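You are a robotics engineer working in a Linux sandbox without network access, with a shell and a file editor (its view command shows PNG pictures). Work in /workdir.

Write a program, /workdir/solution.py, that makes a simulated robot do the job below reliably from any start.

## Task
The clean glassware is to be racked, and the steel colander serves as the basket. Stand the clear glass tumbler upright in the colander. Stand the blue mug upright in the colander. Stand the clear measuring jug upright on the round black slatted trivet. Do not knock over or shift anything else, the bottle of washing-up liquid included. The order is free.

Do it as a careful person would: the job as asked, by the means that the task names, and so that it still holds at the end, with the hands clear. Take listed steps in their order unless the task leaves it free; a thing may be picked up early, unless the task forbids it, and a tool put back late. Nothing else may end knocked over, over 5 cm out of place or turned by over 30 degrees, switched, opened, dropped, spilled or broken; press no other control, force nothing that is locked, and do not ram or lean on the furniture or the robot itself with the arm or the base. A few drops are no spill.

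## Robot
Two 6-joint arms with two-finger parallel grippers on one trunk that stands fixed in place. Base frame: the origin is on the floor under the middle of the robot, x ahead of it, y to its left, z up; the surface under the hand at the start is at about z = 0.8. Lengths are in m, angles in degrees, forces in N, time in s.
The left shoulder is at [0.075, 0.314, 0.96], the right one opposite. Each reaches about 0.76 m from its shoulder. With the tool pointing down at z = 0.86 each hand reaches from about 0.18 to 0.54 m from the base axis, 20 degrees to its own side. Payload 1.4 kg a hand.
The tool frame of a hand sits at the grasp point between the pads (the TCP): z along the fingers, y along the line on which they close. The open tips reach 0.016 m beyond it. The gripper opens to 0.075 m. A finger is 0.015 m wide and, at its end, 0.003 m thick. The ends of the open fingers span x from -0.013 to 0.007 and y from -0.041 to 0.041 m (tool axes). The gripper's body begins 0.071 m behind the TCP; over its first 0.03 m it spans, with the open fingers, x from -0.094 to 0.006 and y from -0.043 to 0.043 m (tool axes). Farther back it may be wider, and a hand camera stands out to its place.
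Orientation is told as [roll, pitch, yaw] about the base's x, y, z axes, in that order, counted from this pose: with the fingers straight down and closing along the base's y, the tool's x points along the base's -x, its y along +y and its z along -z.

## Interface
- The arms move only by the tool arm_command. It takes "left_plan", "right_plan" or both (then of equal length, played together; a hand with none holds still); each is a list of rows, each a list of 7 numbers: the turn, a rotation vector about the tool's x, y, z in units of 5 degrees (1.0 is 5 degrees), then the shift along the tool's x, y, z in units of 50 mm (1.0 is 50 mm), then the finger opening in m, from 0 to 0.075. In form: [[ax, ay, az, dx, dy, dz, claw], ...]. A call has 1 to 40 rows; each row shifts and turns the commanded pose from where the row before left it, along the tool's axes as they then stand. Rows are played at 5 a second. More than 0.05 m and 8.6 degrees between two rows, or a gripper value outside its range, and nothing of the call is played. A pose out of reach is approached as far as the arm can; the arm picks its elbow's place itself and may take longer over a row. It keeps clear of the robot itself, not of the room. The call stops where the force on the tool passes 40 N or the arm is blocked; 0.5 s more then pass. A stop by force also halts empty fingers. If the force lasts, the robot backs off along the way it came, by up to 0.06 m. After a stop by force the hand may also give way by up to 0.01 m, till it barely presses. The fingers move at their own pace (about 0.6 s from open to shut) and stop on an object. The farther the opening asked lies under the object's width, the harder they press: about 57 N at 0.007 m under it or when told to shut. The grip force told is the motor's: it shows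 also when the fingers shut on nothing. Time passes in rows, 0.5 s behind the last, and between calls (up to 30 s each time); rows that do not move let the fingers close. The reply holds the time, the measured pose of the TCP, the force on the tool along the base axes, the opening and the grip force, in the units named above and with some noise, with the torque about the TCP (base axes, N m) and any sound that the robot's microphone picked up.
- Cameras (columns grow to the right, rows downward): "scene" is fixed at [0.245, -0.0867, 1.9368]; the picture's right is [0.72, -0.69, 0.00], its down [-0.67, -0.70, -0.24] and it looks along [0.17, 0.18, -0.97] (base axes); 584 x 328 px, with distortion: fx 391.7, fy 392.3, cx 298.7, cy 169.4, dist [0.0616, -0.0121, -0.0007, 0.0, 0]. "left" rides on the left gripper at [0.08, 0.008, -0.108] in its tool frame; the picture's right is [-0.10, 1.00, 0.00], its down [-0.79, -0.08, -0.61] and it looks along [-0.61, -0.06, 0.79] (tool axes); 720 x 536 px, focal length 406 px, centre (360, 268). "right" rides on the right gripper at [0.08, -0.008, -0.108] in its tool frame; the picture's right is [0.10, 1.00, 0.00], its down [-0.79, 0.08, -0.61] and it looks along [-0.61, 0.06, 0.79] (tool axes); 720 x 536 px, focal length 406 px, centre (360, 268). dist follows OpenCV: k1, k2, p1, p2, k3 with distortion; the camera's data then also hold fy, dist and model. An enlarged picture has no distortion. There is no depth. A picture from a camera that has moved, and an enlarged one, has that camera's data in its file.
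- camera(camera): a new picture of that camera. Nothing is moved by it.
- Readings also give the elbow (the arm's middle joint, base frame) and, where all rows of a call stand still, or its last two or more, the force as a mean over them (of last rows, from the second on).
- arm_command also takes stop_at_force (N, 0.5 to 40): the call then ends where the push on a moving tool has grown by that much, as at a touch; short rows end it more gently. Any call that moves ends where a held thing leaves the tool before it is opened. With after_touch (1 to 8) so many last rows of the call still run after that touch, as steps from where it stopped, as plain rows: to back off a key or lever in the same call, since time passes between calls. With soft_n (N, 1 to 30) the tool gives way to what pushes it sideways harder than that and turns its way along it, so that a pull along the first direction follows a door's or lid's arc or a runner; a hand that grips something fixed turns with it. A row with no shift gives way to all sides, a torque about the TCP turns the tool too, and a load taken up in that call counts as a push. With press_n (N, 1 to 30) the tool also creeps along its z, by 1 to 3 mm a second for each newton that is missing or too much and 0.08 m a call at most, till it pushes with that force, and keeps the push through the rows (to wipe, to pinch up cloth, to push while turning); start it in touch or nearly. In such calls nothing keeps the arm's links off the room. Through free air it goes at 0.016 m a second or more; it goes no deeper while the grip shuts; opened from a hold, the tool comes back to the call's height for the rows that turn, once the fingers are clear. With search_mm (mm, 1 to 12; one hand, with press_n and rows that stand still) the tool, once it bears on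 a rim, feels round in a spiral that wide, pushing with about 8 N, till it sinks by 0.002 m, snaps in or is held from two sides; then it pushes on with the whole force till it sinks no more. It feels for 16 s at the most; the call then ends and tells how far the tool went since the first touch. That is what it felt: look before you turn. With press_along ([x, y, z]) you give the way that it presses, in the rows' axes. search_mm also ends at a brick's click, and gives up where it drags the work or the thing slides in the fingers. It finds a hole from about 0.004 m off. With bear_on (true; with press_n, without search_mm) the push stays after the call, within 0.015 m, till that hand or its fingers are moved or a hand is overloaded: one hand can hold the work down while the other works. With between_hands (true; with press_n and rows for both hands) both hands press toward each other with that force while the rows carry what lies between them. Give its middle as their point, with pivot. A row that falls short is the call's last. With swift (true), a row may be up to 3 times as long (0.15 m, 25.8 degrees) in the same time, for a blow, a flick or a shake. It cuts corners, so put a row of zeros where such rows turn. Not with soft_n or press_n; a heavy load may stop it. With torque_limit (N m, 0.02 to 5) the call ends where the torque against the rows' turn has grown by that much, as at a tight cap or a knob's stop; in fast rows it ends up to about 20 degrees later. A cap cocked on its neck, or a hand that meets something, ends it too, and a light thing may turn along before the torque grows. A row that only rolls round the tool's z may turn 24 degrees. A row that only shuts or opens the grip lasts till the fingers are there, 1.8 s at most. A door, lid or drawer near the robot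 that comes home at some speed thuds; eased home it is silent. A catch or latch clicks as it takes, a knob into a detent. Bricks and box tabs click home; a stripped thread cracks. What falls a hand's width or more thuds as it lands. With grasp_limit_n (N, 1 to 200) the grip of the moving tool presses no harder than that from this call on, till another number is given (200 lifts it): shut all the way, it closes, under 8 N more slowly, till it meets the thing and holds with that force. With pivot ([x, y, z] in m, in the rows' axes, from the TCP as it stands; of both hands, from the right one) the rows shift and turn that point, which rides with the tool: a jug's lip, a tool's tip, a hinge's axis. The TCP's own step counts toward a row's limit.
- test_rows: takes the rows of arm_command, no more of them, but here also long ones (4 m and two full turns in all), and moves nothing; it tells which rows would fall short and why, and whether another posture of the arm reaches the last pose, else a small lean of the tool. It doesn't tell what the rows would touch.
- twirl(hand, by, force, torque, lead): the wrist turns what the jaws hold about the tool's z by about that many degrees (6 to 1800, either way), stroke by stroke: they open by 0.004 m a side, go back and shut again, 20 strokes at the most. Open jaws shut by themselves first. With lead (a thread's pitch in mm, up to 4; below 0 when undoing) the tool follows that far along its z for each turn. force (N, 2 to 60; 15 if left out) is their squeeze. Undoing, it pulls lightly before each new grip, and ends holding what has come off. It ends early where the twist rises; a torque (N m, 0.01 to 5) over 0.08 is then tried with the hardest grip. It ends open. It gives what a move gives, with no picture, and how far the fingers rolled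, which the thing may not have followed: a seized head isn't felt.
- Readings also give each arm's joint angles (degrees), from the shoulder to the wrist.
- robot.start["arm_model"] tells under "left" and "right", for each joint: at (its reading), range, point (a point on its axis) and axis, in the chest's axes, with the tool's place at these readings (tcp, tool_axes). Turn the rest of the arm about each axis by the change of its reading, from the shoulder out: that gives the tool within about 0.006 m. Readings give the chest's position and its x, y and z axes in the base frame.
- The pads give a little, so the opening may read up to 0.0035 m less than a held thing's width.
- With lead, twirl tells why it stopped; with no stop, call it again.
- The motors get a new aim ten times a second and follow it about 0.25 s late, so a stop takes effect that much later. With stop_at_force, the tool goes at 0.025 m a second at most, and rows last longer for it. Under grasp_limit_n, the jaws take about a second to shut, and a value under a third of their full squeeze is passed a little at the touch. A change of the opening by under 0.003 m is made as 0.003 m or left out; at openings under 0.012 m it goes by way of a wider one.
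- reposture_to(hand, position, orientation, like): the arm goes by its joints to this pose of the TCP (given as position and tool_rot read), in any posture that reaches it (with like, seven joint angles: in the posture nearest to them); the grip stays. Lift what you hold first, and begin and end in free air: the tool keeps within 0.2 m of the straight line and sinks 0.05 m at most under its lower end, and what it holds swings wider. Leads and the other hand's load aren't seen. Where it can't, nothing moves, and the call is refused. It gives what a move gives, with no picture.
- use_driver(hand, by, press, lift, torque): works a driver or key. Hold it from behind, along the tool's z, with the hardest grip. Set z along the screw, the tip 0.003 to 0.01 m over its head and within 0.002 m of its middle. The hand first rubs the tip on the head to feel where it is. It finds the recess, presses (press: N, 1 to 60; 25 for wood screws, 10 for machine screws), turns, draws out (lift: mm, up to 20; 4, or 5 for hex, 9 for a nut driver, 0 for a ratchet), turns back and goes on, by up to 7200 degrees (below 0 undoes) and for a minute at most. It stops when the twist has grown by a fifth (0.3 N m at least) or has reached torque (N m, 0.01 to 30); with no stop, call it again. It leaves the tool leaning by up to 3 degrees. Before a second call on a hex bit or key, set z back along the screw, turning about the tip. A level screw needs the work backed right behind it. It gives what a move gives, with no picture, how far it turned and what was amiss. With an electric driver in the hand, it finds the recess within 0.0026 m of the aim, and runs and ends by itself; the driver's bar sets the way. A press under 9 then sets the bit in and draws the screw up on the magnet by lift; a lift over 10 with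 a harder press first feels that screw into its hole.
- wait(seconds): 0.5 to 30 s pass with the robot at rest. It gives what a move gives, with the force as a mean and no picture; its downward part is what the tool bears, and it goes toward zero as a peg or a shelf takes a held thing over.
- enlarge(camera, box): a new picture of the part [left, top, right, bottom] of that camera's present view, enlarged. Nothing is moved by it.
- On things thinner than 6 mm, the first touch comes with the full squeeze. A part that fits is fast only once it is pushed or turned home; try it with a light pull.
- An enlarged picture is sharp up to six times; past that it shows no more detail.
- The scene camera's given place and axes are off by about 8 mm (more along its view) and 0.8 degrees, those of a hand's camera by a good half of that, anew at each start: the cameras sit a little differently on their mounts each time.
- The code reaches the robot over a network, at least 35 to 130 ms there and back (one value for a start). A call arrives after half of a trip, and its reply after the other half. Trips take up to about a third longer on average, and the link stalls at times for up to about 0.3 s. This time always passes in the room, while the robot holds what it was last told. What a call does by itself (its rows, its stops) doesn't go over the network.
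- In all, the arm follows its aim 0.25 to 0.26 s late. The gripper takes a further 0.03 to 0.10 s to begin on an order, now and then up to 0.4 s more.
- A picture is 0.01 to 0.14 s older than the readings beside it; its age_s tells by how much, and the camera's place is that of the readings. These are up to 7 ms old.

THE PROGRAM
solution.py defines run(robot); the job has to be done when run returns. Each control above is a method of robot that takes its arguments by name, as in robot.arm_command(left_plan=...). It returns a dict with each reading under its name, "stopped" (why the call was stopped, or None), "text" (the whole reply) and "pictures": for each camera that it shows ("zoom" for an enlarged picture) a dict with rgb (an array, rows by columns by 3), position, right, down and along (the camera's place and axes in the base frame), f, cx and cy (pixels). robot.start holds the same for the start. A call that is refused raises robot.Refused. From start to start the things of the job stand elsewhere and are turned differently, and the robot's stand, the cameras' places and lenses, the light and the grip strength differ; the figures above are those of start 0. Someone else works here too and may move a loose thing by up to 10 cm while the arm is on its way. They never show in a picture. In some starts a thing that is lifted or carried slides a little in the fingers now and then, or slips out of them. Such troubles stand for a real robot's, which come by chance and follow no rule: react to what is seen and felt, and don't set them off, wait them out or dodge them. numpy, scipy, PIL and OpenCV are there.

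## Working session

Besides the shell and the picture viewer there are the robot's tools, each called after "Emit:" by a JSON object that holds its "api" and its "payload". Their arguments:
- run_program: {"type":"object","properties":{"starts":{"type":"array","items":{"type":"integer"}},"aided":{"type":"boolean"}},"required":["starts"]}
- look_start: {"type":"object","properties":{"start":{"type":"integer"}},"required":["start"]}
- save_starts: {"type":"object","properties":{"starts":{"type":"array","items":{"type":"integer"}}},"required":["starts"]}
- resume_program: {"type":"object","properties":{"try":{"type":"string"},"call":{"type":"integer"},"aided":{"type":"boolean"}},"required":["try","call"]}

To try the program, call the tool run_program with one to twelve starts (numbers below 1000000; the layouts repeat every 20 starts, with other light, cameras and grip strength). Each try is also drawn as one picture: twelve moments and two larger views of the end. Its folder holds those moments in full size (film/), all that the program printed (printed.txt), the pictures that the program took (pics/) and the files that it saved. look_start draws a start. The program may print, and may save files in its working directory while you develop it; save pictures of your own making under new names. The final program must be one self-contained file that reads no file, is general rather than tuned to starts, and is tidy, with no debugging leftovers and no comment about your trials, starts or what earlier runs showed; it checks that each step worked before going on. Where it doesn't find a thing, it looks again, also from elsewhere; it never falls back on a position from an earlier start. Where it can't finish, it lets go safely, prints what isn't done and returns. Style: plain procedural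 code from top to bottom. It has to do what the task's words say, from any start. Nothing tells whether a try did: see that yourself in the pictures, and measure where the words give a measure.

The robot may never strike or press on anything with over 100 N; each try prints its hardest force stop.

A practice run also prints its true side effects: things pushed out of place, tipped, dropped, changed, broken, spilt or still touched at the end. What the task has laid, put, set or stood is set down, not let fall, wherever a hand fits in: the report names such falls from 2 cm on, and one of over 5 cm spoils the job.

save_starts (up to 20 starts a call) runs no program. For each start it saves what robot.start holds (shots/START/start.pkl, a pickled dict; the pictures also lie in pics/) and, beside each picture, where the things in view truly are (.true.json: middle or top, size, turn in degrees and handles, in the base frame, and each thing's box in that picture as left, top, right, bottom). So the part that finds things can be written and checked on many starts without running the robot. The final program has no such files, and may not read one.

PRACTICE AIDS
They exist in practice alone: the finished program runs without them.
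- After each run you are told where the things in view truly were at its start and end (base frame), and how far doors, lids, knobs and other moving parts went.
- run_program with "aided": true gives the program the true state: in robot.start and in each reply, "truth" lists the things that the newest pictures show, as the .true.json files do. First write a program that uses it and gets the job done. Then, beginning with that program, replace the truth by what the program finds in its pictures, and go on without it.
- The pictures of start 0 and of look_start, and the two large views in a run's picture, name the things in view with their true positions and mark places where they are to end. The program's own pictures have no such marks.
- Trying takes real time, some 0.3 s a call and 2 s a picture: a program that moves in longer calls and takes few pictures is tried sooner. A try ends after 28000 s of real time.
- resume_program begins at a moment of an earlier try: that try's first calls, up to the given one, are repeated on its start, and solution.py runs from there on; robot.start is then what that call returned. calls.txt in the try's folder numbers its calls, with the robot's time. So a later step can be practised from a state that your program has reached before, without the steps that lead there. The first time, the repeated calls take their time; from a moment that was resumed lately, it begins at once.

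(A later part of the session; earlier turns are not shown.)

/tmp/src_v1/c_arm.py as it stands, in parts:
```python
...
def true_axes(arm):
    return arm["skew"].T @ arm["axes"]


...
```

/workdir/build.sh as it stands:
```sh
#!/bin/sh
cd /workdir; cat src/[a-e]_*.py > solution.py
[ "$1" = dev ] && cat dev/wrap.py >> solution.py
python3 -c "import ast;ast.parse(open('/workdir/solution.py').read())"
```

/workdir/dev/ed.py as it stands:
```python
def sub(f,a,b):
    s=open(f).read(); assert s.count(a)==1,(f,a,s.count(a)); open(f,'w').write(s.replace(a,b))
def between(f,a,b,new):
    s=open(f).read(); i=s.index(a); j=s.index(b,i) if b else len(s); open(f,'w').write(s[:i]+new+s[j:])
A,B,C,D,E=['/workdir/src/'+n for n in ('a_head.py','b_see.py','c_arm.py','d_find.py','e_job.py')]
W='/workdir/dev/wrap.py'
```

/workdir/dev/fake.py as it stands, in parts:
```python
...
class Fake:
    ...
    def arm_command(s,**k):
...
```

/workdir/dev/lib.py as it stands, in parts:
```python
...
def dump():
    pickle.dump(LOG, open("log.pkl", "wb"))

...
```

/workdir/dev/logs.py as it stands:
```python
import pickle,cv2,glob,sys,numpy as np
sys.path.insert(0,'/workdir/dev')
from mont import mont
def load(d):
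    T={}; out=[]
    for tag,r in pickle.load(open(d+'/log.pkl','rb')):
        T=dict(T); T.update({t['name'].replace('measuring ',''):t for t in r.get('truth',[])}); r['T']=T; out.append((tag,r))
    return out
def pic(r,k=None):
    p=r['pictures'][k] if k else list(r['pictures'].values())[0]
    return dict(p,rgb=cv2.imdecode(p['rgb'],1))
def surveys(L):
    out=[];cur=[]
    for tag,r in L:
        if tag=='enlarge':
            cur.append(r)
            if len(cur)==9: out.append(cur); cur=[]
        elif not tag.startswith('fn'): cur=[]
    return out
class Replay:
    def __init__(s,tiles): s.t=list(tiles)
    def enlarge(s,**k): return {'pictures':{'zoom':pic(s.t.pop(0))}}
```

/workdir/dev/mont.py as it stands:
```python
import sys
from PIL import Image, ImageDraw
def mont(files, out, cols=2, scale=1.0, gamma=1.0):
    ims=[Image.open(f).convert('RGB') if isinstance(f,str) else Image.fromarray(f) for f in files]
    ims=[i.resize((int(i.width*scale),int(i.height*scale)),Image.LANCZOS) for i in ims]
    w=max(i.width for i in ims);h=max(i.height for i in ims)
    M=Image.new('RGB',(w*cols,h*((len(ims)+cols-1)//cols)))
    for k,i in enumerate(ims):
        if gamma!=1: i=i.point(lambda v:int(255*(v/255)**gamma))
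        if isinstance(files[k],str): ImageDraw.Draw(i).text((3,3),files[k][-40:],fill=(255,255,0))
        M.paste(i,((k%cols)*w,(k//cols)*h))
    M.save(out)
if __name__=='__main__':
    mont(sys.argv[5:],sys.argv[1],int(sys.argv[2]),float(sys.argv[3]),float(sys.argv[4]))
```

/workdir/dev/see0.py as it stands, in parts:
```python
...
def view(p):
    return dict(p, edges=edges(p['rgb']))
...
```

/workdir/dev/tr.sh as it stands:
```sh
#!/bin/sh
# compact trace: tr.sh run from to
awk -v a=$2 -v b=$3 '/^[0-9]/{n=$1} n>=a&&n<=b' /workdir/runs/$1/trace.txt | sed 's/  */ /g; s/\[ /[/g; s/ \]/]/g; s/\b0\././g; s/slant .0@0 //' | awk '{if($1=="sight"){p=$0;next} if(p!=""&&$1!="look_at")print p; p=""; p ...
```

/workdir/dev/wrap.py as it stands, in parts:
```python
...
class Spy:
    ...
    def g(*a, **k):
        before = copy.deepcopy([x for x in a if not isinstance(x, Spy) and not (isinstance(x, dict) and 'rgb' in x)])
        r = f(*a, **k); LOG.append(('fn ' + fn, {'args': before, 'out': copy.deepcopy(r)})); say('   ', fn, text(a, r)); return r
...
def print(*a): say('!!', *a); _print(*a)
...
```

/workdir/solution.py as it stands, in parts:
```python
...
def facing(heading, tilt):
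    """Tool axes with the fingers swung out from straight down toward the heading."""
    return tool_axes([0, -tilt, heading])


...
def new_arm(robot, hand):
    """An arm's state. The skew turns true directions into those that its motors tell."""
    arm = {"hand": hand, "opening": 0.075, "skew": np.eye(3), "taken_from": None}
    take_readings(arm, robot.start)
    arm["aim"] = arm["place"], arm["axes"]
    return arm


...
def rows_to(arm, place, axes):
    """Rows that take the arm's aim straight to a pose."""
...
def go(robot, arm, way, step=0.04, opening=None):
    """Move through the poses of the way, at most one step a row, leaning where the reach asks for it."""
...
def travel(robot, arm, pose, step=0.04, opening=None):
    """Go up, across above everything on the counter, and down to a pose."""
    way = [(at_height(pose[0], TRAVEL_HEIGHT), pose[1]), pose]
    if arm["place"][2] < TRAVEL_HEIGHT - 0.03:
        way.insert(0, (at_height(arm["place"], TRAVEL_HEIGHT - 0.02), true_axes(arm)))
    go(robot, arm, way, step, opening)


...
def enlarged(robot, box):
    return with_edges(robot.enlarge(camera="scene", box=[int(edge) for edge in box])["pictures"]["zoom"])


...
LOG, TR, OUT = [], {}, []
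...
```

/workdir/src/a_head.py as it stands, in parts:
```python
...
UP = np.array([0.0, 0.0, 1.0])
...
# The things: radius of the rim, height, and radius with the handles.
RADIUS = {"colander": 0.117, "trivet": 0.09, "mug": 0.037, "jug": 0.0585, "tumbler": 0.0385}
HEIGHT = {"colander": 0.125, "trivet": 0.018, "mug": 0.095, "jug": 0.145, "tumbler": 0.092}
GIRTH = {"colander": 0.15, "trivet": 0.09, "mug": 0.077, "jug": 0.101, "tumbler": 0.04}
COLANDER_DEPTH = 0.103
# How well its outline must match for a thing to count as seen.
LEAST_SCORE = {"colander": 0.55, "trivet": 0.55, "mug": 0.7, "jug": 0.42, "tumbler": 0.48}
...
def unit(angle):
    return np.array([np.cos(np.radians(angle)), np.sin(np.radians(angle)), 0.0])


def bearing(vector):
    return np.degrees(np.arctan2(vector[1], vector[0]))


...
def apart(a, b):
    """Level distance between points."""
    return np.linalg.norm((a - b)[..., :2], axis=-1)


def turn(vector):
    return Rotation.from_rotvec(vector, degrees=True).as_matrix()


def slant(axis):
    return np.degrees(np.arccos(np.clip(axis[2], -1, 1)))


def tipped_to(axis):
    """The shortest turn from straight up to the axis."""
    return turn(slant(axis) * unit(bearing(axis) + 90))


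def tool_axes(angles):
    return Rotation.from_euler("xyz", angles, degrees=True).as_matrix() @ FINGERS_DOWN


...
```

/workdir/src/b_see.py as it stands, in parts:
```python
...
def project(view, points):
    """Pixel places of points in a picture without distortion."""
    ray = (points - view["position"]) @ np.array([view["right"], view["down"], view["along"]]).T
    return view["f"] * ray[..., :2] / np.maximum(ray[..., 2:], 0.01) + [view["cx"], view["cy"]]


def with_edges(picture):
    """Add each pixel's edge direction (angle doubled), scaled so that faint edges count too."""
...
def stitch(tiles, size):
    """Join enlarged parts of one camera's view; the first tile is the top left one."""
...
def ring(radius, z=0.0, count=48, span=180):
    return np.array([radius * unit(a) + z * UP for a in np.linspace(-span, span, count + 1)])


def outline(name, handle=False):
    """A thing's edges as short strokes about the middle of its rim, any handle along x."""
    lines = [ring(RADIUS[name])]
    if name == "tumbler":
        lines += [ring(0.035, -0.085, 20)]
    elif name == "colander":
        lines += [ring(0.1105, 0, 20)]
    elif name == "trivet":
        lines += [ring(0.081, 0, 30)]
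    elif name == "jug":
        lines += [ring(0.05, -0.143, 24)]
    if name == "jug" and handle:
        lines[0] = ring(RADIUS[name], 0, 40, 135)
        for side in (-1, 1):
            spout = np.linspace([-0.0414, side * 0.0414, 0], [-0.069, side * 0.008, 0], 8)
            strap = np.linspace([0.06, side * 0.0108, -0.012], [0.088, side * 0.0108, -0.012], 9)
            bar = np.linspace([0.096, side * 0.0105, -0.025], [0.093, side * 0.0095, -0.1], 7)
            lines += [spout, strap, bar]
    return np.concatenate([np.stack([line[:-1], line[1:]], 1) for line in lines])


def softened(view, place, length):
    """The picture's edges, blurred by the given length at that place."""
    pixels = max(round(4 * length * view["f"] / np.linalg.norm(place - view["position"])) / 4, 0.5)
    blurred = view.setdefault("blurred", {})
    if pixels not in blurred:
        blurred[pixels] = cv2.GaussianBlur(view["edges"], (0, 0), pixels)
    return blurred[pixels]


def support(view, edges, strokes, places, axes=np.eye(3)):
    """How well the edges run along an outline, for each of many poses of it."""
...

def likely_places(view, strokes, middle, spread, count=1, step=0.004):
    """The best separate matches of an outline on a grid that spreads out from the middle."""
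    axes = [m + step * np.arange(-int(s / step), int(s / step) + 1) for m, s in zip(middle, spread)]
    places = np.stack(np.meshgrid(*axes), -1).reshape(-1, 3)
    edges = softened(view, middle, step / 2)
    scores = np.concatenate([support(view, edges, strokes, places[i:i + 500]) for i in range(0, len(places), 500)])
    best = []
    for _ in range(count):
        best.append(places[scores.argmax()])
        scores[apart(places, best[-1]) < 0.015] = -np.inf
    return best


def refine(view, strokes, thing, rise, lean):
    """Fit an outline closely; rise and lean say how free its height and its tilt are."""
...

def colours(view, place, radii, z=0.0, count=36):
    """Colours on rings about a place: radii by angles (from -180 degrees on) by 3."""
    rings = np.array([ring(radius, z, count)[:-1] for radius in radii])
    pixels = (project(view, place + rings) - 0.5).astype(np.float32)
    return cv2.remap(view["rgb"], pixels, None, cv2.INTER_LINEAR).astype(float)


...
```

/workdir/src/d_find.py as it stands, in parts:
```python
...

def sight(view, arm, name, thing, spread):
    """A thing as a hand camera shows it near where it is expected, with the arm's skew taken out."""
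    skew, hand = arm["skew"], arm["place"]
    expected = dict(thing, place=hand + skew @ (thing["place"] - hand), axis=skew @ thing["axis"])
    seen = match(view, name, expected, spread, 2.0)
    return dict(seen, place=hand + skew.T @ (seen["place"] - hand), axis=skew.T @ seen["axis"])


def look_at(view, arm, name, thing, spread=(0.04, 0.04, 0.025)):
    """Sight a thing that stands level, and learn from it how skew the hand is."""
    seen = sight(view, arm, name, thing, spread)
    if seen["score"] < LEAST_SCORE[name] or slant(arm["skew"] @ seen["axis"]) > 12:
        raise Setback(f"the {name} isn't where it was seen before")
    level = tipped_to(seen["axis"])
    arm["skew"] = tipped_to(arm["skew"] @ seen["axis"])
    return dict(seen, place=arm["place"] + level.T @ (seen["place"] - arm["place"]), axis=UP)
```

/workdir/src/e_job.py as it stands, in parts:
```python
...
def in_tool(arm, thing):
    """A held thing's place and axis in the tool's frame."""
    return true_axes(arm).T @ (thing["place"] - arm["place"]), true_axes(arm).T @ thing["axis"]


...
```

```bash
cd /workdir && dev/tr.sh 012_start54 98 124 125 | grep -v survey; cat > /tmp/a.py <<'E'
import sys; sys.path.insert(0,'dev')
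from logs import *
for f in sorted(glob.glob('src/[a-e]_*.py')): exec(open(f).read())
ims=[]
L=load('runs/012_start54')
c=[r for t,r in L if t=='camera' and 'left' in r['pictures']]
ims+=[pic(r)['rgb'] for r in (c[3],c[4],c[5],c[8])]
L=load('runs/012_start44')
c=[r for t,r in L if t=='camera' and 'right' in r['pictures']]
ims+=[pic(c[5])['rgb']]
L=load('runs/012_start52'); s=surveys(L)[-1]
v=stitch([with_edges(pic(r)) for r in s],(1752,984)); u=project(v,np.array([.45,-.04,.92])).astype(int)
ims.append(cv2.resize(v['rgb'][u[1]-134:u[1]+134,u[0]-180:u[0]+180],(720,536)))
ims=[cv2.resize(i,(540,402),interpolation=cv2.INTER_AREA) for i in ims]
cv2.imwrite('/tmp/o.png',np.vstack([np.hstack(ims[:3]),np.hstack(ims[3:])])[...,::-1])
E
python3 /tmp/a.py
```

```text
99 t119 take_by_rim l14 [.432 .314 .969] e [0 -1 4] [3 -23 -85] F [1 0 2] w .04 mug[.39 .291 .894]t0 col[.5 .05 .924]t0 
 look_at mug [.397 .298 .901] err [6. 7. 6.] yaw 139 s 1.42 skew 2.0@153
101 t121 take_by_rim l3 [.433 .302 .939] e [1 0 6] [3 -20 -85] F [-1 1 1] w .04 mug[.39 .291 .894]t0 col[.5 .05 .924]t0 
 look_at mug [.394 .299 .897] err [4. 8. 3.] yaw 140 s 1.13 skew 7.1@117
103 t123 close_at l7 [.431 .302 .87] e [2 0 5] [3 -25 -85] F [0 0 2] w .04 mug[.39 .291 .894]t0 col[.5 .05 .924]t0 
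104 t124 close_at l2 [.429 .302 .865] e [1 0 5] [3 -25 -85] F [0 0 2] w .04 mug[.39 .291 .894]t0 col[.5 .05 .924]t0 
105 t125 close_at l1 [.428 .302 .866] e [1 -1 5] [3 -26 -85] F [0 0 1] w .0092 mug[.393 .291 .897]t3 col[.5 .05 .924]t0 
106 t128 rack_cup l12 [.43 .303 1.058] e [1 1 -12] [12 -26 -89] F [2 0 -3] w .0092 mug[.397 .294 1.081]t5 col[.5 .05 .924]t0 
 sight mug [.37 .326 1.057] err [-26. 32. -24.] slant 24.4@151 yaw 12 s .47
108 t132 rack_cup l16 [.511 .06 1.063] e [-3 3 -7] [-1 -34 -20] F [-8 6 -8] w .0092 mug[.496 .039 1.066]t2 col[.5 .05 .924]t0
 moved_by colander [.002 -.002 .]
111 t134 rack_cup l4 [.514 .058 1.014] e [-2 3 -14] [0 -27 -20] F [7 -4 1] w .0092 mug[.5 .037 1.032]t1 col[.5 .05 .924]t0 
 sight mug [.495 .021 1.029] err [-5. -15. -3.] slant 24.0@-55 yaw 9 s .88
113 t137 set_down l10 [.521 .062 .931] e [-6 5 -24] [-16 -42 -11] F [7 -4 -2] w .0085 mug[.522 .026 .962]t21 col[.5 .05 .924]
114 t138 set_down l5 [.522 .058 .918] e [-10 6 -26] [-19 -45 -9] F [9 -3 -3] w .0085 mug[.518 .026 .94]t24 col[.5 .05 .924]t0
115 t139 set_down l2 [.522 .059 .914] e [-10 7 -22] [-20 -45 -9] F [2 -2 -2] w .0085 mug[.518 .026 .936]t25 col[.5 .05 .924]t
116 t140 set_down l2 [.522 .058 .911] e [-10 6 -17] [-20 -46 -9] F [1 -1 -2] w .0085 mug[.519 .026 .933]t25 col[.5 .05 .924]t
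117 t141 set_down l2 [.523 .058 .908] e [-9 6 -12] [-20 -47 -8] F [0 -1 -1] w .0085 mug[.52 .025 .93]t26 col[.5 .05 .924]t0 
118 t142 set_down l2 [.523 .059 .902] e [-10 7 -10] [-20 -46 -9] F [1 -1 2] w .0085 mug[.519 .026 .924]t26 col[.5 .05 .924]t0
119 t143 set_down l2 [.523 .058 .9] e [-10 6 -4] [-20 -47 -8] F [-1 1 5] w .0085 mug[.519 .026 .923]t26 col[.5 .05 .924]t0 
120 t144 set_down l2 [.523 .058 .9] e [-9 6 3] [-20 -47 -8] F [0 0 9] w .0085 mug[.52 .025 .923]t26 col[.5 .05 .925]t0 
121 t145 set_down l2 [.523 .057 .899] e [-9 5 11] [-21 -47 -8] F [0 0 11] w .0085 mug[.52 .025 .923]t26 col[.5 .05 .925]t0 
122 t146 let_go l3 [.521 .058 .9] e [-3 1 1] [-20 -47 -8] F [0 1 2] w .0085 mug[.518 .026 .923]t26 col[.5 .05 .924]t0 
123 t147 let_go l1 [.52 .058 .899] e [-3 1 0] [-20 -46 -8] F [-1 2 3] w .0295 mug[.516 .023 .921]t25 col[.5 .05 .924]t0 
124 t149 let_go l7 [.523 .057 .974] e [-1 0 -10] [-20 -46 -8] F [-2 1 -3] w .0295 mug[.516 .023 .921]t25 col[.5 .05 .924]t0 
```

View /tmp/o.png

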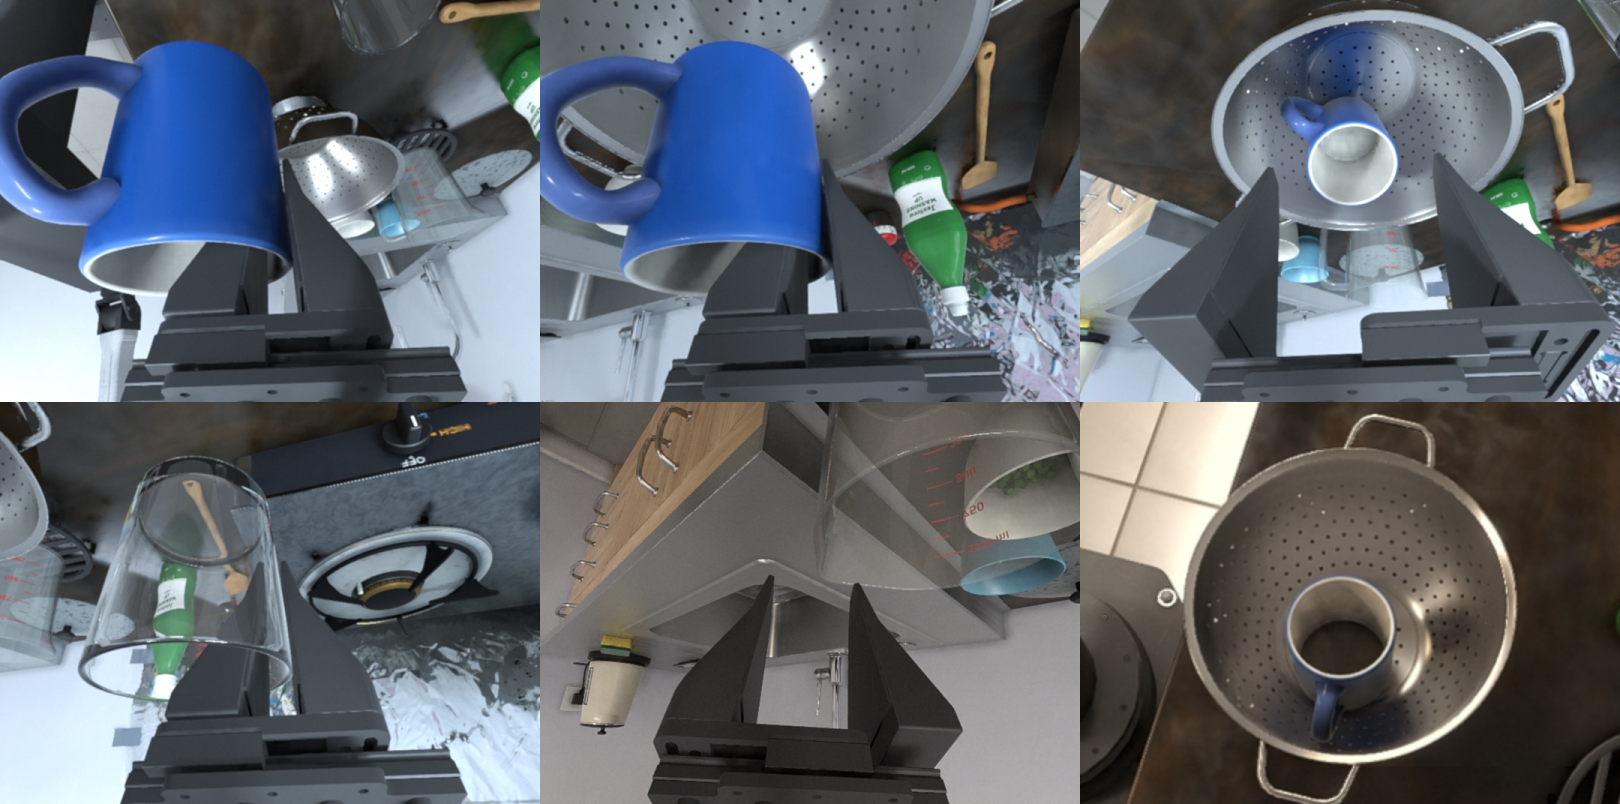

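```bash
cd /workdir && python3 - <<'E'
import pickle
st=pickle.load(open('shots/0/start.pkl','rb'))
m=st['arm_model']['left']
print([j['range'] for j in (m['joints'] if 'joints' in m else m)])
E
cat > dev/collect.py <<'E'
import sys; sys.path.insert(0,'dev')
from logs import *
out=[];sv=[]
for d in sorted(sys.argv[1:]):
    L=load(d); cam=None; now={}
    for i,(t,r) in enumerate(L):
        if t=='camera': cam=r
        if t=='fn sight' and not (out and out[-1]['cam'] is cam and out[-1]['args'][1]==r['args'][1]):
            out.append(dict(run=d[5:].replace('start',''),cam=cam,args=r['args'],out=r['out'],T=cam['T'],held=r['args'][0]['width']<0.025))
    for s in surveys(L): sv.append((d[5:].replace('start',''),s))
pickle.dump(out,open('/tmp/sights.pkl','wb')); pickle.dump(sv,open('/tmp/surveys.pkl','wb')); print(len(out),len(sv))
E
python3 dev/collect.py runs/010_* runs/012_*
cat > /tmp/cal.py <<'E'
import sys; sys.path.insert(0,'dev')
from logs import *
for f in sorted(glob.glob('src/[a-e]_*.py')): exec(open(f).read())
np.set_printoptions(precision=1,suppress=True,linewidth=200)
S=pickle.load(open('/tmp/sights.pkl','rb'))
def model(name,eye,P):
    ri,ro,rt,rb,zb=P; H=HEIGHT[name]
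    lines=[ring(ri,0,30),ring(ro,0,30)]
    b=bearing(eye); half=np.degrees(np.arccos(min(rt/np.hypot(*eye[:2]),1)))
    for s in(-1,1): lines.append(np.linspace(rt*unit(b+s*half)-0.004*UP,rb*unit(b+s*half)-(H-0.008)*UP,13))
    lines.append(ring(rb-0.001,zb,16,half if name=='mug' else 180)@turn(b*UP).T)
    return np.concatenate([np.stack([l[:-1],l[1:]],1) for l in lines])
for name,P in (('mug',[.0352,.0385,.039,.038,-.093]),('tumbler',[.0372,.0392,.0392,.0355,-.089]),('jug',[.057,.0595,.0585,.051,-.143])):
    D=[s for s in S if s['args'][1]==name and not s['held'] and s['out']['score']>0.65 and s['T'][name]['tilt']<3][::3][:14]
    V=[]
    for s in D:
        v=with_edges(pic(s['cam'])); a=s['args'][0]; o=s['out']
        V.append([v,dict(place=a['place']+a['skew']@(o['place']-a['place']),axis=a['skew']@o['axis'],yaw=0)])
    def ev(P,upd=False):
        t=[]
        for x in V:
            v,th=x; f=refine(v,model(name,tipped_to(th['axis']).T@(v['position']-th['place']),P),th,0.003,2.0); t.append(f['score'])
            if upd: x[1]=dict(f,yaw=0)
        return np.mean(t)
    P=np.array(P); best=ev(P,True)
    for st in (0.0015,0.0007):
        for k in (0,1,3,4):
            for sg in(-1,1):
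                while True:
                    Q=P.copy(); Q[k]+=sg*st*(2 if k==4 else 1); e=ev(Q)
                    if e>best+0.002: best,P=e,Q
                    else: break
    print(name,P*1000,best,flush=True)
E
python3 /tmp/cal.py
```

```text
283 104
mug [ 38.2  37.8  39.   37.3 -90. ] 1.1573112
tumbler [ 39.4  39.2  39.2  35.5 -89. ] 0.8540571
jug [  59.3   59.5   58.5   50.3 -143. ] 0.7582281Traceback (most recent call last):
  File "<stdin>", line 4, in <module>
TypeError: string indices must be integers, not 'str'
```

```bash
cd /workdir && python3 - <<'E'
import pickle
st=pickle.load(open('shots/0/start.pkl','rb'))
m=st['arm_model']['left']
print({k:(v.get('range') if isinstance(v,dict) else None) for k,v in (m['joints'] if 'joints' in m else m).items()})
import sys; sys.path.insert(0,'dev')
from ed import *
sub(A,'"mug": 0.037, "jug": 0.0585, "tumbler": 0.0385}','"mug": 0.038, "jug": 0.059, "tumbler": 0.039}')
sub(A,'''COLANDER_DEPTH = 0.103
''','''FOOT_RADIUS = {"mug": 0.0365, "jug": 0.05, "tumbler": 0.035}
COLANDER_DEPTH = 0.103
''')
sub(A,'''def tool_axes''','''def frame_of(thing):
    """A thing's own axes: z out of its mouth, x toward its handle."""
    return tipped_to(thing["axis"]) @ turn(thing["yaw"] * UP)


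def thing_at(place, frame):
    return {"place": place, "axis": frame[:, 2], "yaw": bearing(tipped_to(frame[:, 2]).T @ frame[:, 0])}


def tool_axes''')
between(B,'def outline','def softened','''def outline(name, eye=None):
    """A thing's edges as short strokes in its own axes: its rings, and more if the eye's place is given."""
    radius, foot = RADIUS[name], 0.004 - HEIGHT[name]
    lines = [ring(radius)]
    if name == "colander":
        lines += [ring(0.1105, 0, 20)]
    elif name == "trivet":
        lines += [ring(0.081, 0, 30)]
    elif name != "mug":
        lines += [ring(FOOT_RADIUS[name], foot, 22)]
    if eye is not None and name in FOOT_RADIUS and np.hypot(*eye[:2]) > max(1.3 * radius, 0.5 * abs(eye[2])):
        half = np.degrees(np.arccos(radius / np.hypot(*eye[:2])))
        for flank in (unit(bearing(eye) - half), unit(bearing(eye) + half)):
            lines += [np.linspace(radius * flank, FOOT_RADIUS[name] * flank + foot * UP, 15) + 0.0004 * flank]
        if name == "mug":
            lines += [ring(FOOT_RADIUS[name], foot, 14, half) @ turn(bearing(eye) * UP).T]
    if eye is not None and name == "jug":
        lines[0] = ring(radius, 0, 40, 135)
        for side in (-1, 1):
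            spout = np.linspace([-0.0417, side * 0.0417, 0], [-0.0695, side * 0.008, 0], 8)
            strap = np.linspace([0.06, side * 0.0108, -0.012], [0.088, side * 0.0108, -0.012], 9)
            bar = np.linspace([0.096, side * 0.0105, -0.025], [0.093, side * 0.0095, -0.1], 7)
            lines += [spout, strap, bar]
    return np.concatenate([np.stack([line[:-1], line[1:]], 1) for line in lines])


def outline_from(view, name, thing):
    return outline(name, frame_of(thing).T @ (view["position"] - thing["place"]))


''')
between(B,'def likely_places','def colours','''def likely_poses(view, strokes, guess, spread, count, step=0.004):
    """The best separate matches of an outline on a grid that spreads out from a guess."""
    axes = [m + step * np.arange(-int(s / step), int(s / step) + 1) for m, s in zip(guess["place"], spread)]
    places = np.stack(np.meshgrid(*axes), -1).reshape(-1, 3)
    edges, frame = softened(view, guess["place"], step / 2), frame_of(guess)
    scores = np.concatenate([support(view, edges, strokes, places[i:i + 500], frame)
                             for i in range(0, len(places), 500)])
    best = []
    for _ in range(count):
        best.append(dict(guess, place=places[scores.argmax()], score=scores.max()))
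        scores[apart(places, best[-1]["place"]) < 0.015] = -np.inf
    return best


def refine(view, strokes, thing, rise, lean):
    """Fit an outline closely; rise and lean say how free its height and its tilt are."""
    chance, frame = np.random.default_rng(0), frame_of(thing)
    mean = np.array([*thing["place"], 0, 0, 0])
    variance = np.diag(np.square([0.003, 0.003, rise, lean, lean, 3]))
    for blur in (0.002, 0.0012, 0.0008, 0.0005):
        edges = softened(view, thing["place"], blur)
        for _ in range(4):
            poses = chance.multivariate_normal(mean, variance, 300, check_valid="ignore")
            scores = support(view, edges, strokes, poses[:, :3], frame @ turn(poses[:, 3:]))
            best = poses[np.argsort(-scores)[:40]]
            variance = (best - mean).T @ (best - mean) / len(best)
            mean = best.mean(0)
    return dict(thing_at(mean[:3], frame @ turn(mean[3:])), score=scores.max())


def best_of(fits, count):
    return sorted(fits, key=lambda fit: -fit["score"])[:count]


def match(view, name, guesses, spread, lean):
    """The best fit of a thing within the spread about any of the guesses."""
    rough = [pose for guess in guesses for pose in likely_poses(view, outline_from(view, name, guess), guess, spread, 3)]
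    fits = [refine(view, outline_from(view, name, pose), pose, min(spread[2], 0.003), lean) for pose in best_of(rough, 3)]
    return best_of(fits, 1)[0]


''')
between(D,'def sight','def look_at','''def sight(view, arm, name, guesses, spread):
    """A thing as a hand camera shows it near one of the guesses, with the arm's skew taken out."""
    skew, hand = arm["skew"], arm["place"]
    seen = match(view, name, [swung(guess, skew, hand) for guess in guesses], spread, 2.0)
    return swung(seen, skew.T, hand)


''')
sub(A,'''def tool_axes''','''def swung(thing, rotation, pivot):
    """A thing turned about a point."""
    return {**thing, **thing_at(pivot + rotation @ (thing["place"] - pivot), rotation @ frame_of(thing))}


def tool_axes''')
E
cat > /tmp/t5.py <<'E'
import sys,time; sys.path.insert(0,'dev')
from logs import *
for f in sorted(glob.glob('src/[a-e]_*.py')): exec(open(f).read())
np.set_printoptions(precision=0,suppress=True,linewidth=200)
S=pickle.load(open('/tmp/sights.pkl','rb')); last=None
for s in S:
    if not s['held']: continue
    arm,name,th,sp=s['args']
    if sp==(0.013,0.013,0.013): continue
    key=(s['run'],name)
    if key!=last:
        print(f"\n{s['run']} {name[:3]}",end=' '); last=key
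        th=dict(th,place=th['place']+(0.005 if s['run']>'012' else 0.012)*UP); H=in_tool(arm,th)
        print(H[0]*1000,end=' ')
    R=true_axes(arm); th=dict(place=arm['place']+R@H[0],axis=R@H[1],yaw=0)
    v=with_edges(pic(s['cam'])); t0=time.process_time()
    G=[swung(th,turn(a*R[:,1]),arm['place']) for a in np.arange(-24,25,6)]
    f=sight(v,arm,name,[dict(g,place=g['place']-0.02*UP) for g in G],(0.013,0.013,0.03))
    h=in_tool(arm,f)
    print('|',(h[0]-H[0])*1000,np.degrees(np.cross(H[1],h[1]))[:2],f"{f['score']:.2f} sl{slant(f['axis']):.0f}/{s['T'][name]['tilt']}",end=' ')
print(time.process_time()-t0)
E
python3 /tmp/t5.py | sed 's/\.\([] ]\)/\1/g; s/  */ /g'
```

```text
{'at': None, 'range': None, 'point': None, 'axis': None, 'slides': None, 'tcp': None, 'tool_axes': None}

010_0 mug [-10 34 -21] | [ 7 -4 0] [-2 -1] 0.86 sl1/2 | [ 6 -4 1] [-2 -1] 0.89 sl5/5 
010_0 tum [ -8 -39 -19] | [-3 -6 8] [ 1 -2] 0.63 sl2/0 | [-1 -5 8] [ 1 -3] 0.72 sl2/4 
010_11 mug [ -9 -38 -19] | [ 3 1 -1] [2 0] 0.91 sl4/3 | [2 1 0] [2 0] 0.89 sl6/5 
010_11 tum [ -8 -38 -18] | [-4 -4 7] [-0 -2] 0.62 sl9/7 | [-2 -4 13] [-0 -3] 0.74 sl1/3 
010_15 mug [-11 -35 -21] | [ 1 -4 4] [ 1 -1] 0.88 sl2/2 | [ 2 -5 9] [ 2 -7] 0.84 sl10/10 
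010_15 tum [ -7 -32 -11] | [-2 -4 -8] [ 1 10] 0.54 sl17/87 | [-6 -3 2] [-2 11] 0.53 sl6/87 
010_18 mug [-10 -36 -18] | [ 6 3 -1] [ 2 -2] 0.77 sl17/15 | [ 5 2 -1] [ 2 -2] 0.67 sl10/11 
010_18 tum [ -7 -36 -17] | [-0 2 5] [ 0 -0] 0.63 sl2/3 | [0 0 8] [ 1 -3] 0.73 sl8/7 
010_2 mug [-12 -34 -19] | [ 6 1 -2] [2 1] 0.88 sl2/1 | [7 1 1] [2 1] 0.85 sl5/6 
010_2 tum [ -7 -37 -19] | [-0 3 8] [ 0 -2] 0.66 sl1/1 | [3 3 4] [ 1 -1] 0.71 sl2/2 
010_7 mug [ -9 -36 -22] | [ 6 4 -1] [ 2 -1] 0.79 sl2/2 | [5 3 0] [ 2 -1] 0.73 sl3/2 
010_7 tum [ -6 -37 -18] | [2 4 3] [-1 -1] 0.67 sl2/2 | [1 3 4] [-1 -1] 0.73 sl3/4 
012_41 tum [ -9 -35 -33] | [-12 2 8] [ 1 -0] 0.70 sl2/3 | [-8 2 7] [2 1] 0.74 sl2/3 
012_43 mug [ -8 -37 -29] | [-1 3 3] [2 0] 0.75 sl3/4 | [-0 1 6] [2 2] 0.76 sl8/8 
012_43 tum [-15 -37 -39] | [0 5 2] [1 1] 0.75 sl6/6 | [-5 1 6] [ 1 -1] 0.67 sl1/2 
012_44 mug [-12 36 -33] | [-4 2 4] [-2 0] 0.87 sl3/4 | [-4 2 5] [-2 0] 0.85 sl10/11 
012_44 tum [-11 -37 -32] | [-7 7 1] [1 2] 0.69 sl4/3 | [-13 5 6] [1 0] 0.67 sl0/2 
012_45 mug [-11 36 -31] | [-2 -4 -1] [-3 2] 0.92 sl5/5 | [-1 -4 -1] [-3 1] 0.87 sl1/2 
012_45 tum [-12 -36 -38] | [-2 3 1] [1 2] 0.75 sl2/3 | [-3 3 1] [1 2] 0.71 sl4/3 
012_46 mug [-12 34 -32] | [-10 -5 5] [-4 3] 0.93 sl5/7 | [-11 -5 6] [-4 3] 0.86 sl3/4 
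012_46 tum [-10 -36 -33] | [-16 -1 11] [ 1 -0] 0.65 sl17/16 | [-19 -4 13] [ 1 -1] 0.70 sl2/4 
012_48 mug [ -9 35 -29] | [-9 -3 3] [-2 1] 0.87 sl4/5 | [-10 -3 4] [-2 1] 0.86 sl6/6 
012_48 tum [-14 -35 -38] | [-8 2 2] [1 2] 0.77 sl9/11 | [-11 2 5] [1 1] 0.75 sl2/2 
012_49 mug [-11 -36 -32] | [-3 4 3] [3 1] 0.89 sl3/2 | [-4 4 4] [3 1] 0.82 sl8/8 
012_49 tum [-13 -37 -37] | [-5 5 2] [ 1 -1] 0.74 sl2/2 | [-10 4 5] [ 2 -3] 0.68 sl2/2 
012_50 mug [-12 35 -34] | [-1 -2 5] [-2 -1] 0.93 sl6/5 | [-2 -1 5] [-2 -1] 0.84 sl9/10 
012_50 tum [-14 -37 -39] | [-9 2 3] [ 3 -1] 0.75 sl13/12 | [-9 2 3] [ 3 -1] 0.69 sl2/1 
012_52 mug [ -9 -35 -28] | [-5 1 7] [3 0] 0.82 sl4/4 | [-3 -1 12] [3 1] 0.81 sl6/7 
012_53 tum [-14 -37 -37] | [-4 1 14] [ 1 -3] 0.60 sl6/5 | [-1 3 11] [ 0 -2] 0.78 sl4/4 
012_54 mug [-10 -34 -30] | [-2 3 -2] [2 6] 0.79 sl8/5 | [-3 3 0] [2 6] 0.72 sl2/1 
012_54 tum [-12 -36 -37] | [-3 6 4] [2 3] 0.72 sl4/4 | [-2 5 9] [2 2] 0.69 sl2/3 0.2704812409999988
```

```bash
cd /workdir && cat > dev/vis.py <<'E'
def draw(v,name,f,col=(255,0,0),im=None):
    im=np.ascontiguousarray(v['rgb']).copy() if im is None else im
    for u in project(v,outline_from(v,name,f).mean(1)@frame_of(f).T+f['place']): cv2.circle(im,(int(np.clip(u[0],-99,9999)),int(np.clip(u[1],-99,9999))),1,col,-1)
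    return im
E
cat > /tmp/t6.py <<'E'
import sys,time; sys.path.insert(0,'dev')
from logs import *
for f in sorted(glob.glob('src/[a-e]_*.py'))+['dev/vis.py']: exec(open(f).read())
S=pickle.load(open('/tmp/sights.pkl','rb')); ims=[]
for s in S:
    arm,name,th,sp=s['args']
    if not s['held'] or sp==(0.013,0.013,0.013) or name!='tumbler' or s['run'] not in('012_44','012_46'): continue
    v=with_edges(pic(s['cam'])); R=true_axes(arm)
    G=[swung(th,turn(a*R[:,1]),arm['place']) for a in np.arange(-24,25,6)]
    f=sight(v,arm,name,[dict(g,place=g['place']-0.015*UP) for g in G],(0.013,0.013,0.03))
    ims.append(draw(v,name,swung(f,arm['skew'],arm['place']))[40:440,80:480])
cv2.imwrite('/tmp/o.png',np.hstack(ims)[...,::-1])
print(pickle.load(open('shots/0/start.pkl','rb'))['arm_model']['left']['range'])
E
python3 /tmp/t6.py
```

```text
[[-148.0, 173.0], [-88.0, 118.0], [0.0, 0.0], [2.0, 175.0], [-88.0, 88.0], [2.0, 178.0], [-118.0, 118.0]]
```

View /tmp/o.png

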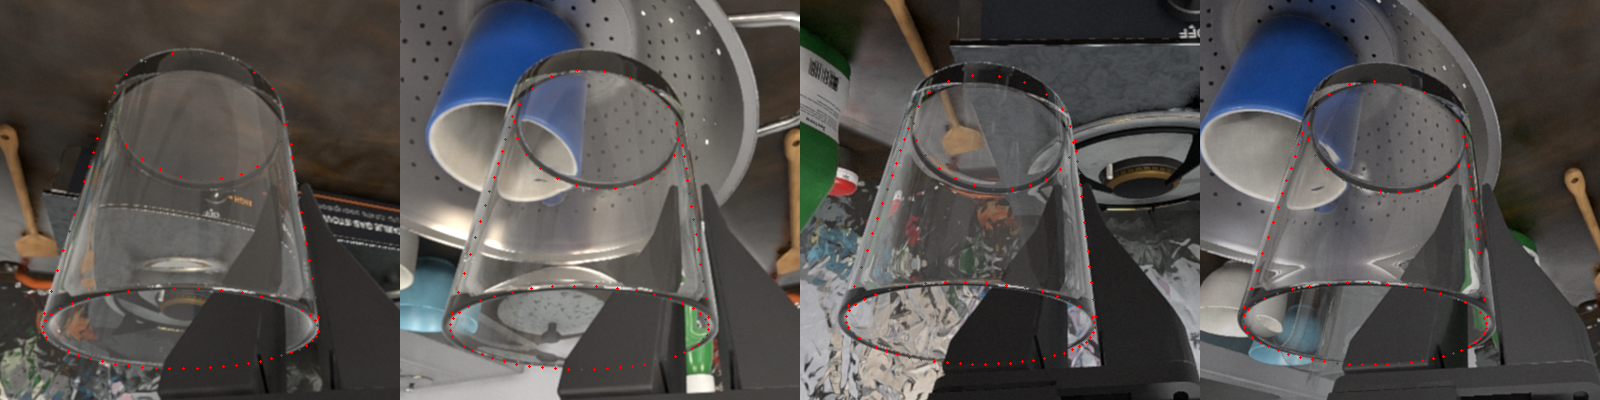

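```bash
cd /workdir && python3 - <<'E'
import sys; sys.path.insert(0,'dev')
from ed import *
sub(B,'''    if eye is not None and name == "jug":''','''    if eye is not None and name == "tumbler":
        lines += [0.932 * line for line in lines]
    if eye is not None and name == "jug":''')
E
python3 /tmp/t5.py | grep tum | sed 's/\.\([] ]\)/\1/g; s/  */ /g'; python3 /tmp/t6.py >/dev/null
```

```text
010_0 tum [ -8 -39 -19] | [ 3 -2 1] [-0 -3] 0.61 sl2/0 | [ 4 -3 2] [ 0 -2] 0.71 sl3/4 
010_11 tum [ -8 -38 -18] | [ 2 -0 0] [-1 -2] 0.59 sl8/7 | [ 4 -1 6] [-1 -3] 0.73 sl2/3 
010_15 tum [ -7 -32 -11] | [-2 -3 -9] [ 1 10] 0.50 sl17/87 | [-18 -3 13] [-3 11] 0.56 sl7/87 
010_18 tum [ -7 -36 -17] | [4 2 1] [ 0 -0] 0.59 sl2/3 | [5 2 4] [ 1 -3] 0.67 sl8/7 
010_2 tum [ -7 -37 -19] | [3 3 5] [ 1 -2] 0.62 sl0/1 | [3 3 5] [ 1 -2] 0.64 sl1/2 
010_7 tum [ -6 -37 -18] | [5 5 0] [-0 -1] 0.62 sl2/2 | [4 4 1] [ 0 -2] 0.68 sl3/4 
012_41 tum [ -9 -35 -33] | [-8 2 6] [ 1 -0] 0.61 sl2/3 | [-7 2 7] [ 2 -0] 0.68 sl1/3 
012_43 tum [-15 -37 -39] | [2 5 2] [ 1 -1] 0.65 sl7/6 | [1 4 2] [ 2 -1] 0.64 sl1/2 
012_44 tum [-11 -37 -32] | [-7 7 1] [1 1] 0.58 sl3/3 | [-6 8 1] [2 1] 0.62 sl1/2 
012_45 tum [-12 -36 -38] | [-1 3 0] [2 1] 0.69 sl3/3 | [-1 4 -0] [2 1] 0.68 sl2/3 
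012_46 tum [-10 -36 -33] | [-12 -0 8] [1 0] 0.61 sl16/16 | [-12 -0 8] [ 2 -0] 0.63 sl3/4 
012_48 tum [-14 -35 -38] | [-7 3 2] [1 1] 0.66 sl10/11 | [-7 3 2] [1 1] 0.70 sl2/2 
012_49 tum [-13 -37 -37] | [-4 6 1] [ 1 -2] 0.62 sl3/2 | [-4 6 1] [ 1 -2] 0.66 sl2/2 
012_50 tum [-14 -37 -39] | [-2 5 -2] [ 3 -0] 0.72 sl13/12 | [-2 5 -1] [ 3 -1] 0.65 sl2/1 
012_53 tum [-14 -37 -37] | [ 2 3 10] [ 0 -3] 0.59 sl5/5 | [ 2 3 10] [ 1 -2] 0.68 sl5/4 
012_54 tum [-12 -36 -37] | [-1 6 4] [2 2] 0.62 sl6/4 | [1 6 7] [2 2] 0.61 sl1/3 0.4444636760000016
```

View /tmp/o.png

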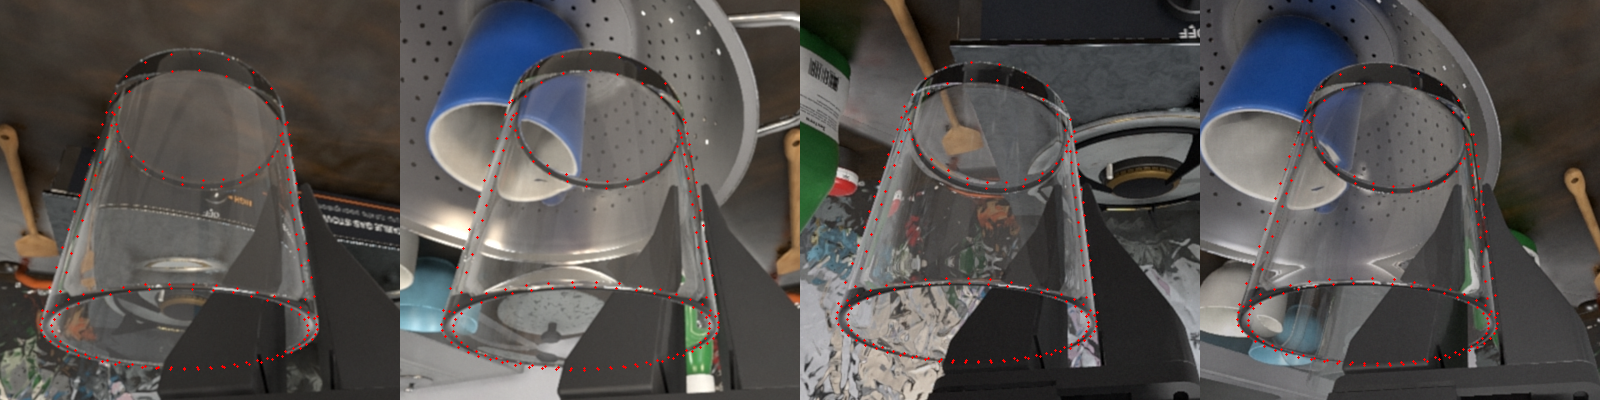

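```bash
cd /workdir && cat > /tmp/t7.py <<'E'
import sys,time; sys.path.insert(0,'dev')
from logs import *
for f in sorted(glob.glob('src/[a-e]_*.py')): exec(open(f).read())
S=pickle.load(open('/tmp/sights.pkl','rb')); R={}
for s in S:
    arm,name,th,sp=s['args']
    if s['held'] and sp!=(0.013,0.013,0.013) or name=='colander': continue
    v=with_edges(pic(s['cam'])); f=sight(v,arm,name,[th],sp)
    k=name+(' in' if sp[0]<0.014 else '')+(' held' if s['held'] else '')+(' LYING' if s['T'][name]['tilt']>30 else '')
    R.setdefault(k,[]).append((round(f['score']*100),round(slant(arm['skew']@f['axis'])),round(np.linalg.norm(f['place']-s['out']['place'])*1000),s['run']))
for k,l in R.items():
    l.sort(); print(k,len(l),l[:7],'median',np.median([x[:3] for x in l],0),'max',np.max([x[:3] for x in l],0))
E
python3 /tmp/t7.py | sed "s/'//g; s/, /,/g"
cat > /tmp/t8.py <<'E'
import sys,time; sys.path.insert(0,'dev')
from logs import *
for f in sorted(glob.glob('src/[a-e]_*.py')): exec(open(f).read())
np.set_printoptions(precision=2,suppress=True,linewidth=200)
seen=set();out={'mug':[],'tumbler':[]}
for run,s in pickle.load(open('/tmp/surveys.pkl','rb')):
    T=s[-1]['T']; v=None
    for n in out:
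        t=T[n]; key=(run,n,round(t['centre'][1],1))
        if key in seen or t['tilt']>15: continue
        seen.add(key); v=v or stitch([with_edges(pic(r)) for r in s],(1752,984))
        p=np.array(t['centre'])-{'mug':0.019}.get(n,0)*unit(t['yaw'])+HEIGHT[n]/2*UP
        f=likely_poses(v,outline(n),dict(place=p,axis=UP,yaw=0),[.03,.03,0],1,0.002)[0]
        px=v['rgb'][::8,::8].reshape(-1,3).astype(float); b=px.max(1); ok=px[(b<245)&(b>40)]; white=np.median(ok/ok.mean(1,keepdims=True),0)
        c=colours(v,f['place'],np.arange(0.036,0.073,0.003),0,72); c=(c+6)/(white)
        bl=c[...,2]/np.maximum(c[...,0],c[...,1]*1.04)
        out[n].append((round(float(np.percentile(bl,96.5)),2),run,int(t['centre'][2]>0.86),round(float(white[2]/white[0]),2)))
for n,l in out.items(): l.sort(); print(n,l[:8],l[-5:])
E
python3 /tmp/t8.py | sed "s/'//g; s/, /,/g"
```

```text
jug 63 [(32,2,59,012_44),(36,2,9,012_44),(36,3,2,012_44),(36,3,2,012_44),(38,3,0,012_44),(39,3,2,012_44),(50,4,9,012_44)] median [69.  3.  1.] max [102   8  59]
mug 39 [(36,9,30,012_53),(93,3,1,010_18),(95,3,1,012_45),(95,5,2,012_54),(98,5,4,012_53),(100,0,0,010_2),(100,2,2,012_41)] median [111.   3.   3.] max [126   9  30]
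mug in 20 [(105,35,9,012_54),(108,2,8,010_7),(112,1,5,010_15),(112,1,7,010_15),(113,1,5,010_15),(113,1,6,010_15),(115,1,5,010_15)] median [121.   2.   7.] max [128  35   9]
tumbler 33 [(62,3,3,010_15),(64,2,2,012_49),(64,6,2,012_54),(65,2,1,012_50),(65,3,6,012_46),(65,5,2,012_45),(65,5,5,012_45)] median [70.  3.  3.] max [83  6  9]
mug in held 14 [(43,4,5,010_15),(54,3,14,010_18),(66,5,6,012_43),(77,1,4,010_2),(78,3,5,012_48),(79,5,8,010_7),(80,3,3,012_50)] median [80.5  3.5  5. ] max [86 29 14]
tumbler LYING 11 [(14,3,15,010_15),(23,7,7,010_15),(24,18,122,010_15),(24,27,40,010_15),(25,25,107,010_15),(26,9,11,010_15),(30,12,5,010_15)] median [26. 12. 15.] max [ 46  27 122]
mug [(1.33,012_43,1,1.0),(1.34,010_11,1,1.01),(1.35,010_15,1,0.92),(1.36,012_43,1,1.0),(1.37,012_48,1,0.92),(1.4,012_44,1,0.93),(1.4,012_52,1,0.79),(1.45,012_46,1,0.96)] [(1.87,012_49,0,0.86),(1.88,012_53,0,0.93),(1.89,012_54,0,1.0),(1.91,012_46,0,0.96),(1.91,012_52,0,0.79)]
tumbler [(0.95,010_2,0,1.01),(0.96,010_7,0,1.08),(0.97,010_0,0,1.02),(0.97,010_11,0,1.01),(0.97,010_15,0,0.92),(0.97,012_41,0,0.91),(0.97,012_43,0,1.0),(0.97,012_44,0,0.93)] [(1.11,012_46,1,0.96),(1.2,012_50,1,0.94),(1.47,012_45,1,0.95),(1.65,010_2,1,1.01),(1.88,012_49,0,0.86)]
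```

```bash
cd /workdir && cat > dev/x2.py <<'E'

def _run(robot):
    arm = new_arm(robot, 'left')
    p = np.array([0.6, 0.25, 1.15])
    travel(robot, arm, (np.array([0.5, 0.25, 1.1]), facing(0, 40)), opening=0.04)
    go(robot, arm, [(p, facing(0, 80))])
    sc = robot.camera(camera='scene')['pictures']['scene']
    ray = sc['position'] - (p - [0.07, 0, 0]); ray /= np.linalg.norm(ray)
    z = np.array([1., 0, 0]); z -= ray * (z @ ray); z /= np.linalg.norm(z)
    for R in (np.column_stack([-ray, np.cross(z, -ray), z]), np.column_stack([np.cross(ray, z), ray, z])):
        robot.arm_command(left_plan=rows_to(arm, p, R))
        u = project(sc, p - 0.1 * z)
        enlarged(robot, np.clip([u - 80, u + 80], 0, [584, 328]).ravel())
    TR.clear()
E
./build.sh dev; cat dev/x2.py >> solution.py
```

```text
(no output)
```

Emit:
{"api": "run_program", "payload": {"starts": [15], "aided": true}}

```text
start 15: the program ran to its end; ended at 11 s after 7 calls; force stops 0; side effects: none; picture: runs/013_start15/film.png
truly, at the start (base frame, m): tumbler middle [0.545, 0.269, 0.846], turned -93.0 degrees; colander middle [0.5, 0.05, 0.862], turned -90.0 degrees; mug middle [0.38, 0.318, 0.847], turned -71.0 degrees; measuring jug middle [0.476, -0.245, 0.872], turned 178.0 degrees; trivet middle [0.72, -0.08, 0.809], turned -90.0 degrees; washing-up liquid middle [0.783, 0.085, 0.912], turned -69.0 degrees; top counter unit drawer middle [0.56, 0.605, 0.684], slid to 0.0 (shut 0.0, open 0.475); cup of peas middle [0.63, -0.24, 0.838], turned -90.0 degrees; right burner knob middle [0.639, 0.432, 0.851], turned to 0.0 degrees (shut 0.0, open 160.0); left burner knob middle [0.639, 0.8, 0.851], turned to 0.0 degrees (shut 0.0, open 160.0); second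 counter unit drawer middle [0.56, 0.605, 0.562], slid to 0.0 (shut 0.0, open 0.475)
truly, at the end (base frame, m): tumbler middle [0.545, 0.269, 0.846], turned -93.0 degrees; colander middle [0.5, 0.05, 0.862], turned -90.0 degrees; mug middle [0.38, 0.318, 0.847], turned -71.0 degrees; measuring jug middle [0.476, -0.245, 0.872], turned 178.0 degrees; trivet middle [0.72, -0.08, 0.809], turned -90.0 degrees; washing-up liquid middle [0.783, 0.085, 0.912], turned -69.0 degrees; cup of peas middle [0.63, -0.24, 0.838], turned -90.0 degrees; right burner knob middle [0.639, 0.432, 0.851], turned to 0.0 degrees (shut 0.0, open 160.0); burner cap middle [0.865, 0.432, 0.908], turned -90.0 degrees; pan support middle [0.872, 0.422, 0.91], turned -54.0 degrees; wooden spatula middle [0.81, 0.2, 0.806], turned -2.0 degrees
truly, parts that move: top counter unit drawer slides from 0 (shut) to 475 (open) mm: 0 at the start, 0 to 0 on the way, 0 at the end; right burner knob turns from 0 (shut) to 160 (open) degrees: 0 at the start, 0 to 0 on the way, 0 at the end; left burner knob turns from 0 (shut) to 160 (open) degrees: 0 at the start, 0 to 0 on the way, 0 at the end; second counter unit drawer slides from 0 (shut) to 475 (open) mm: 0 at the start, 0 to 0 on the way, 0 at the end
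```

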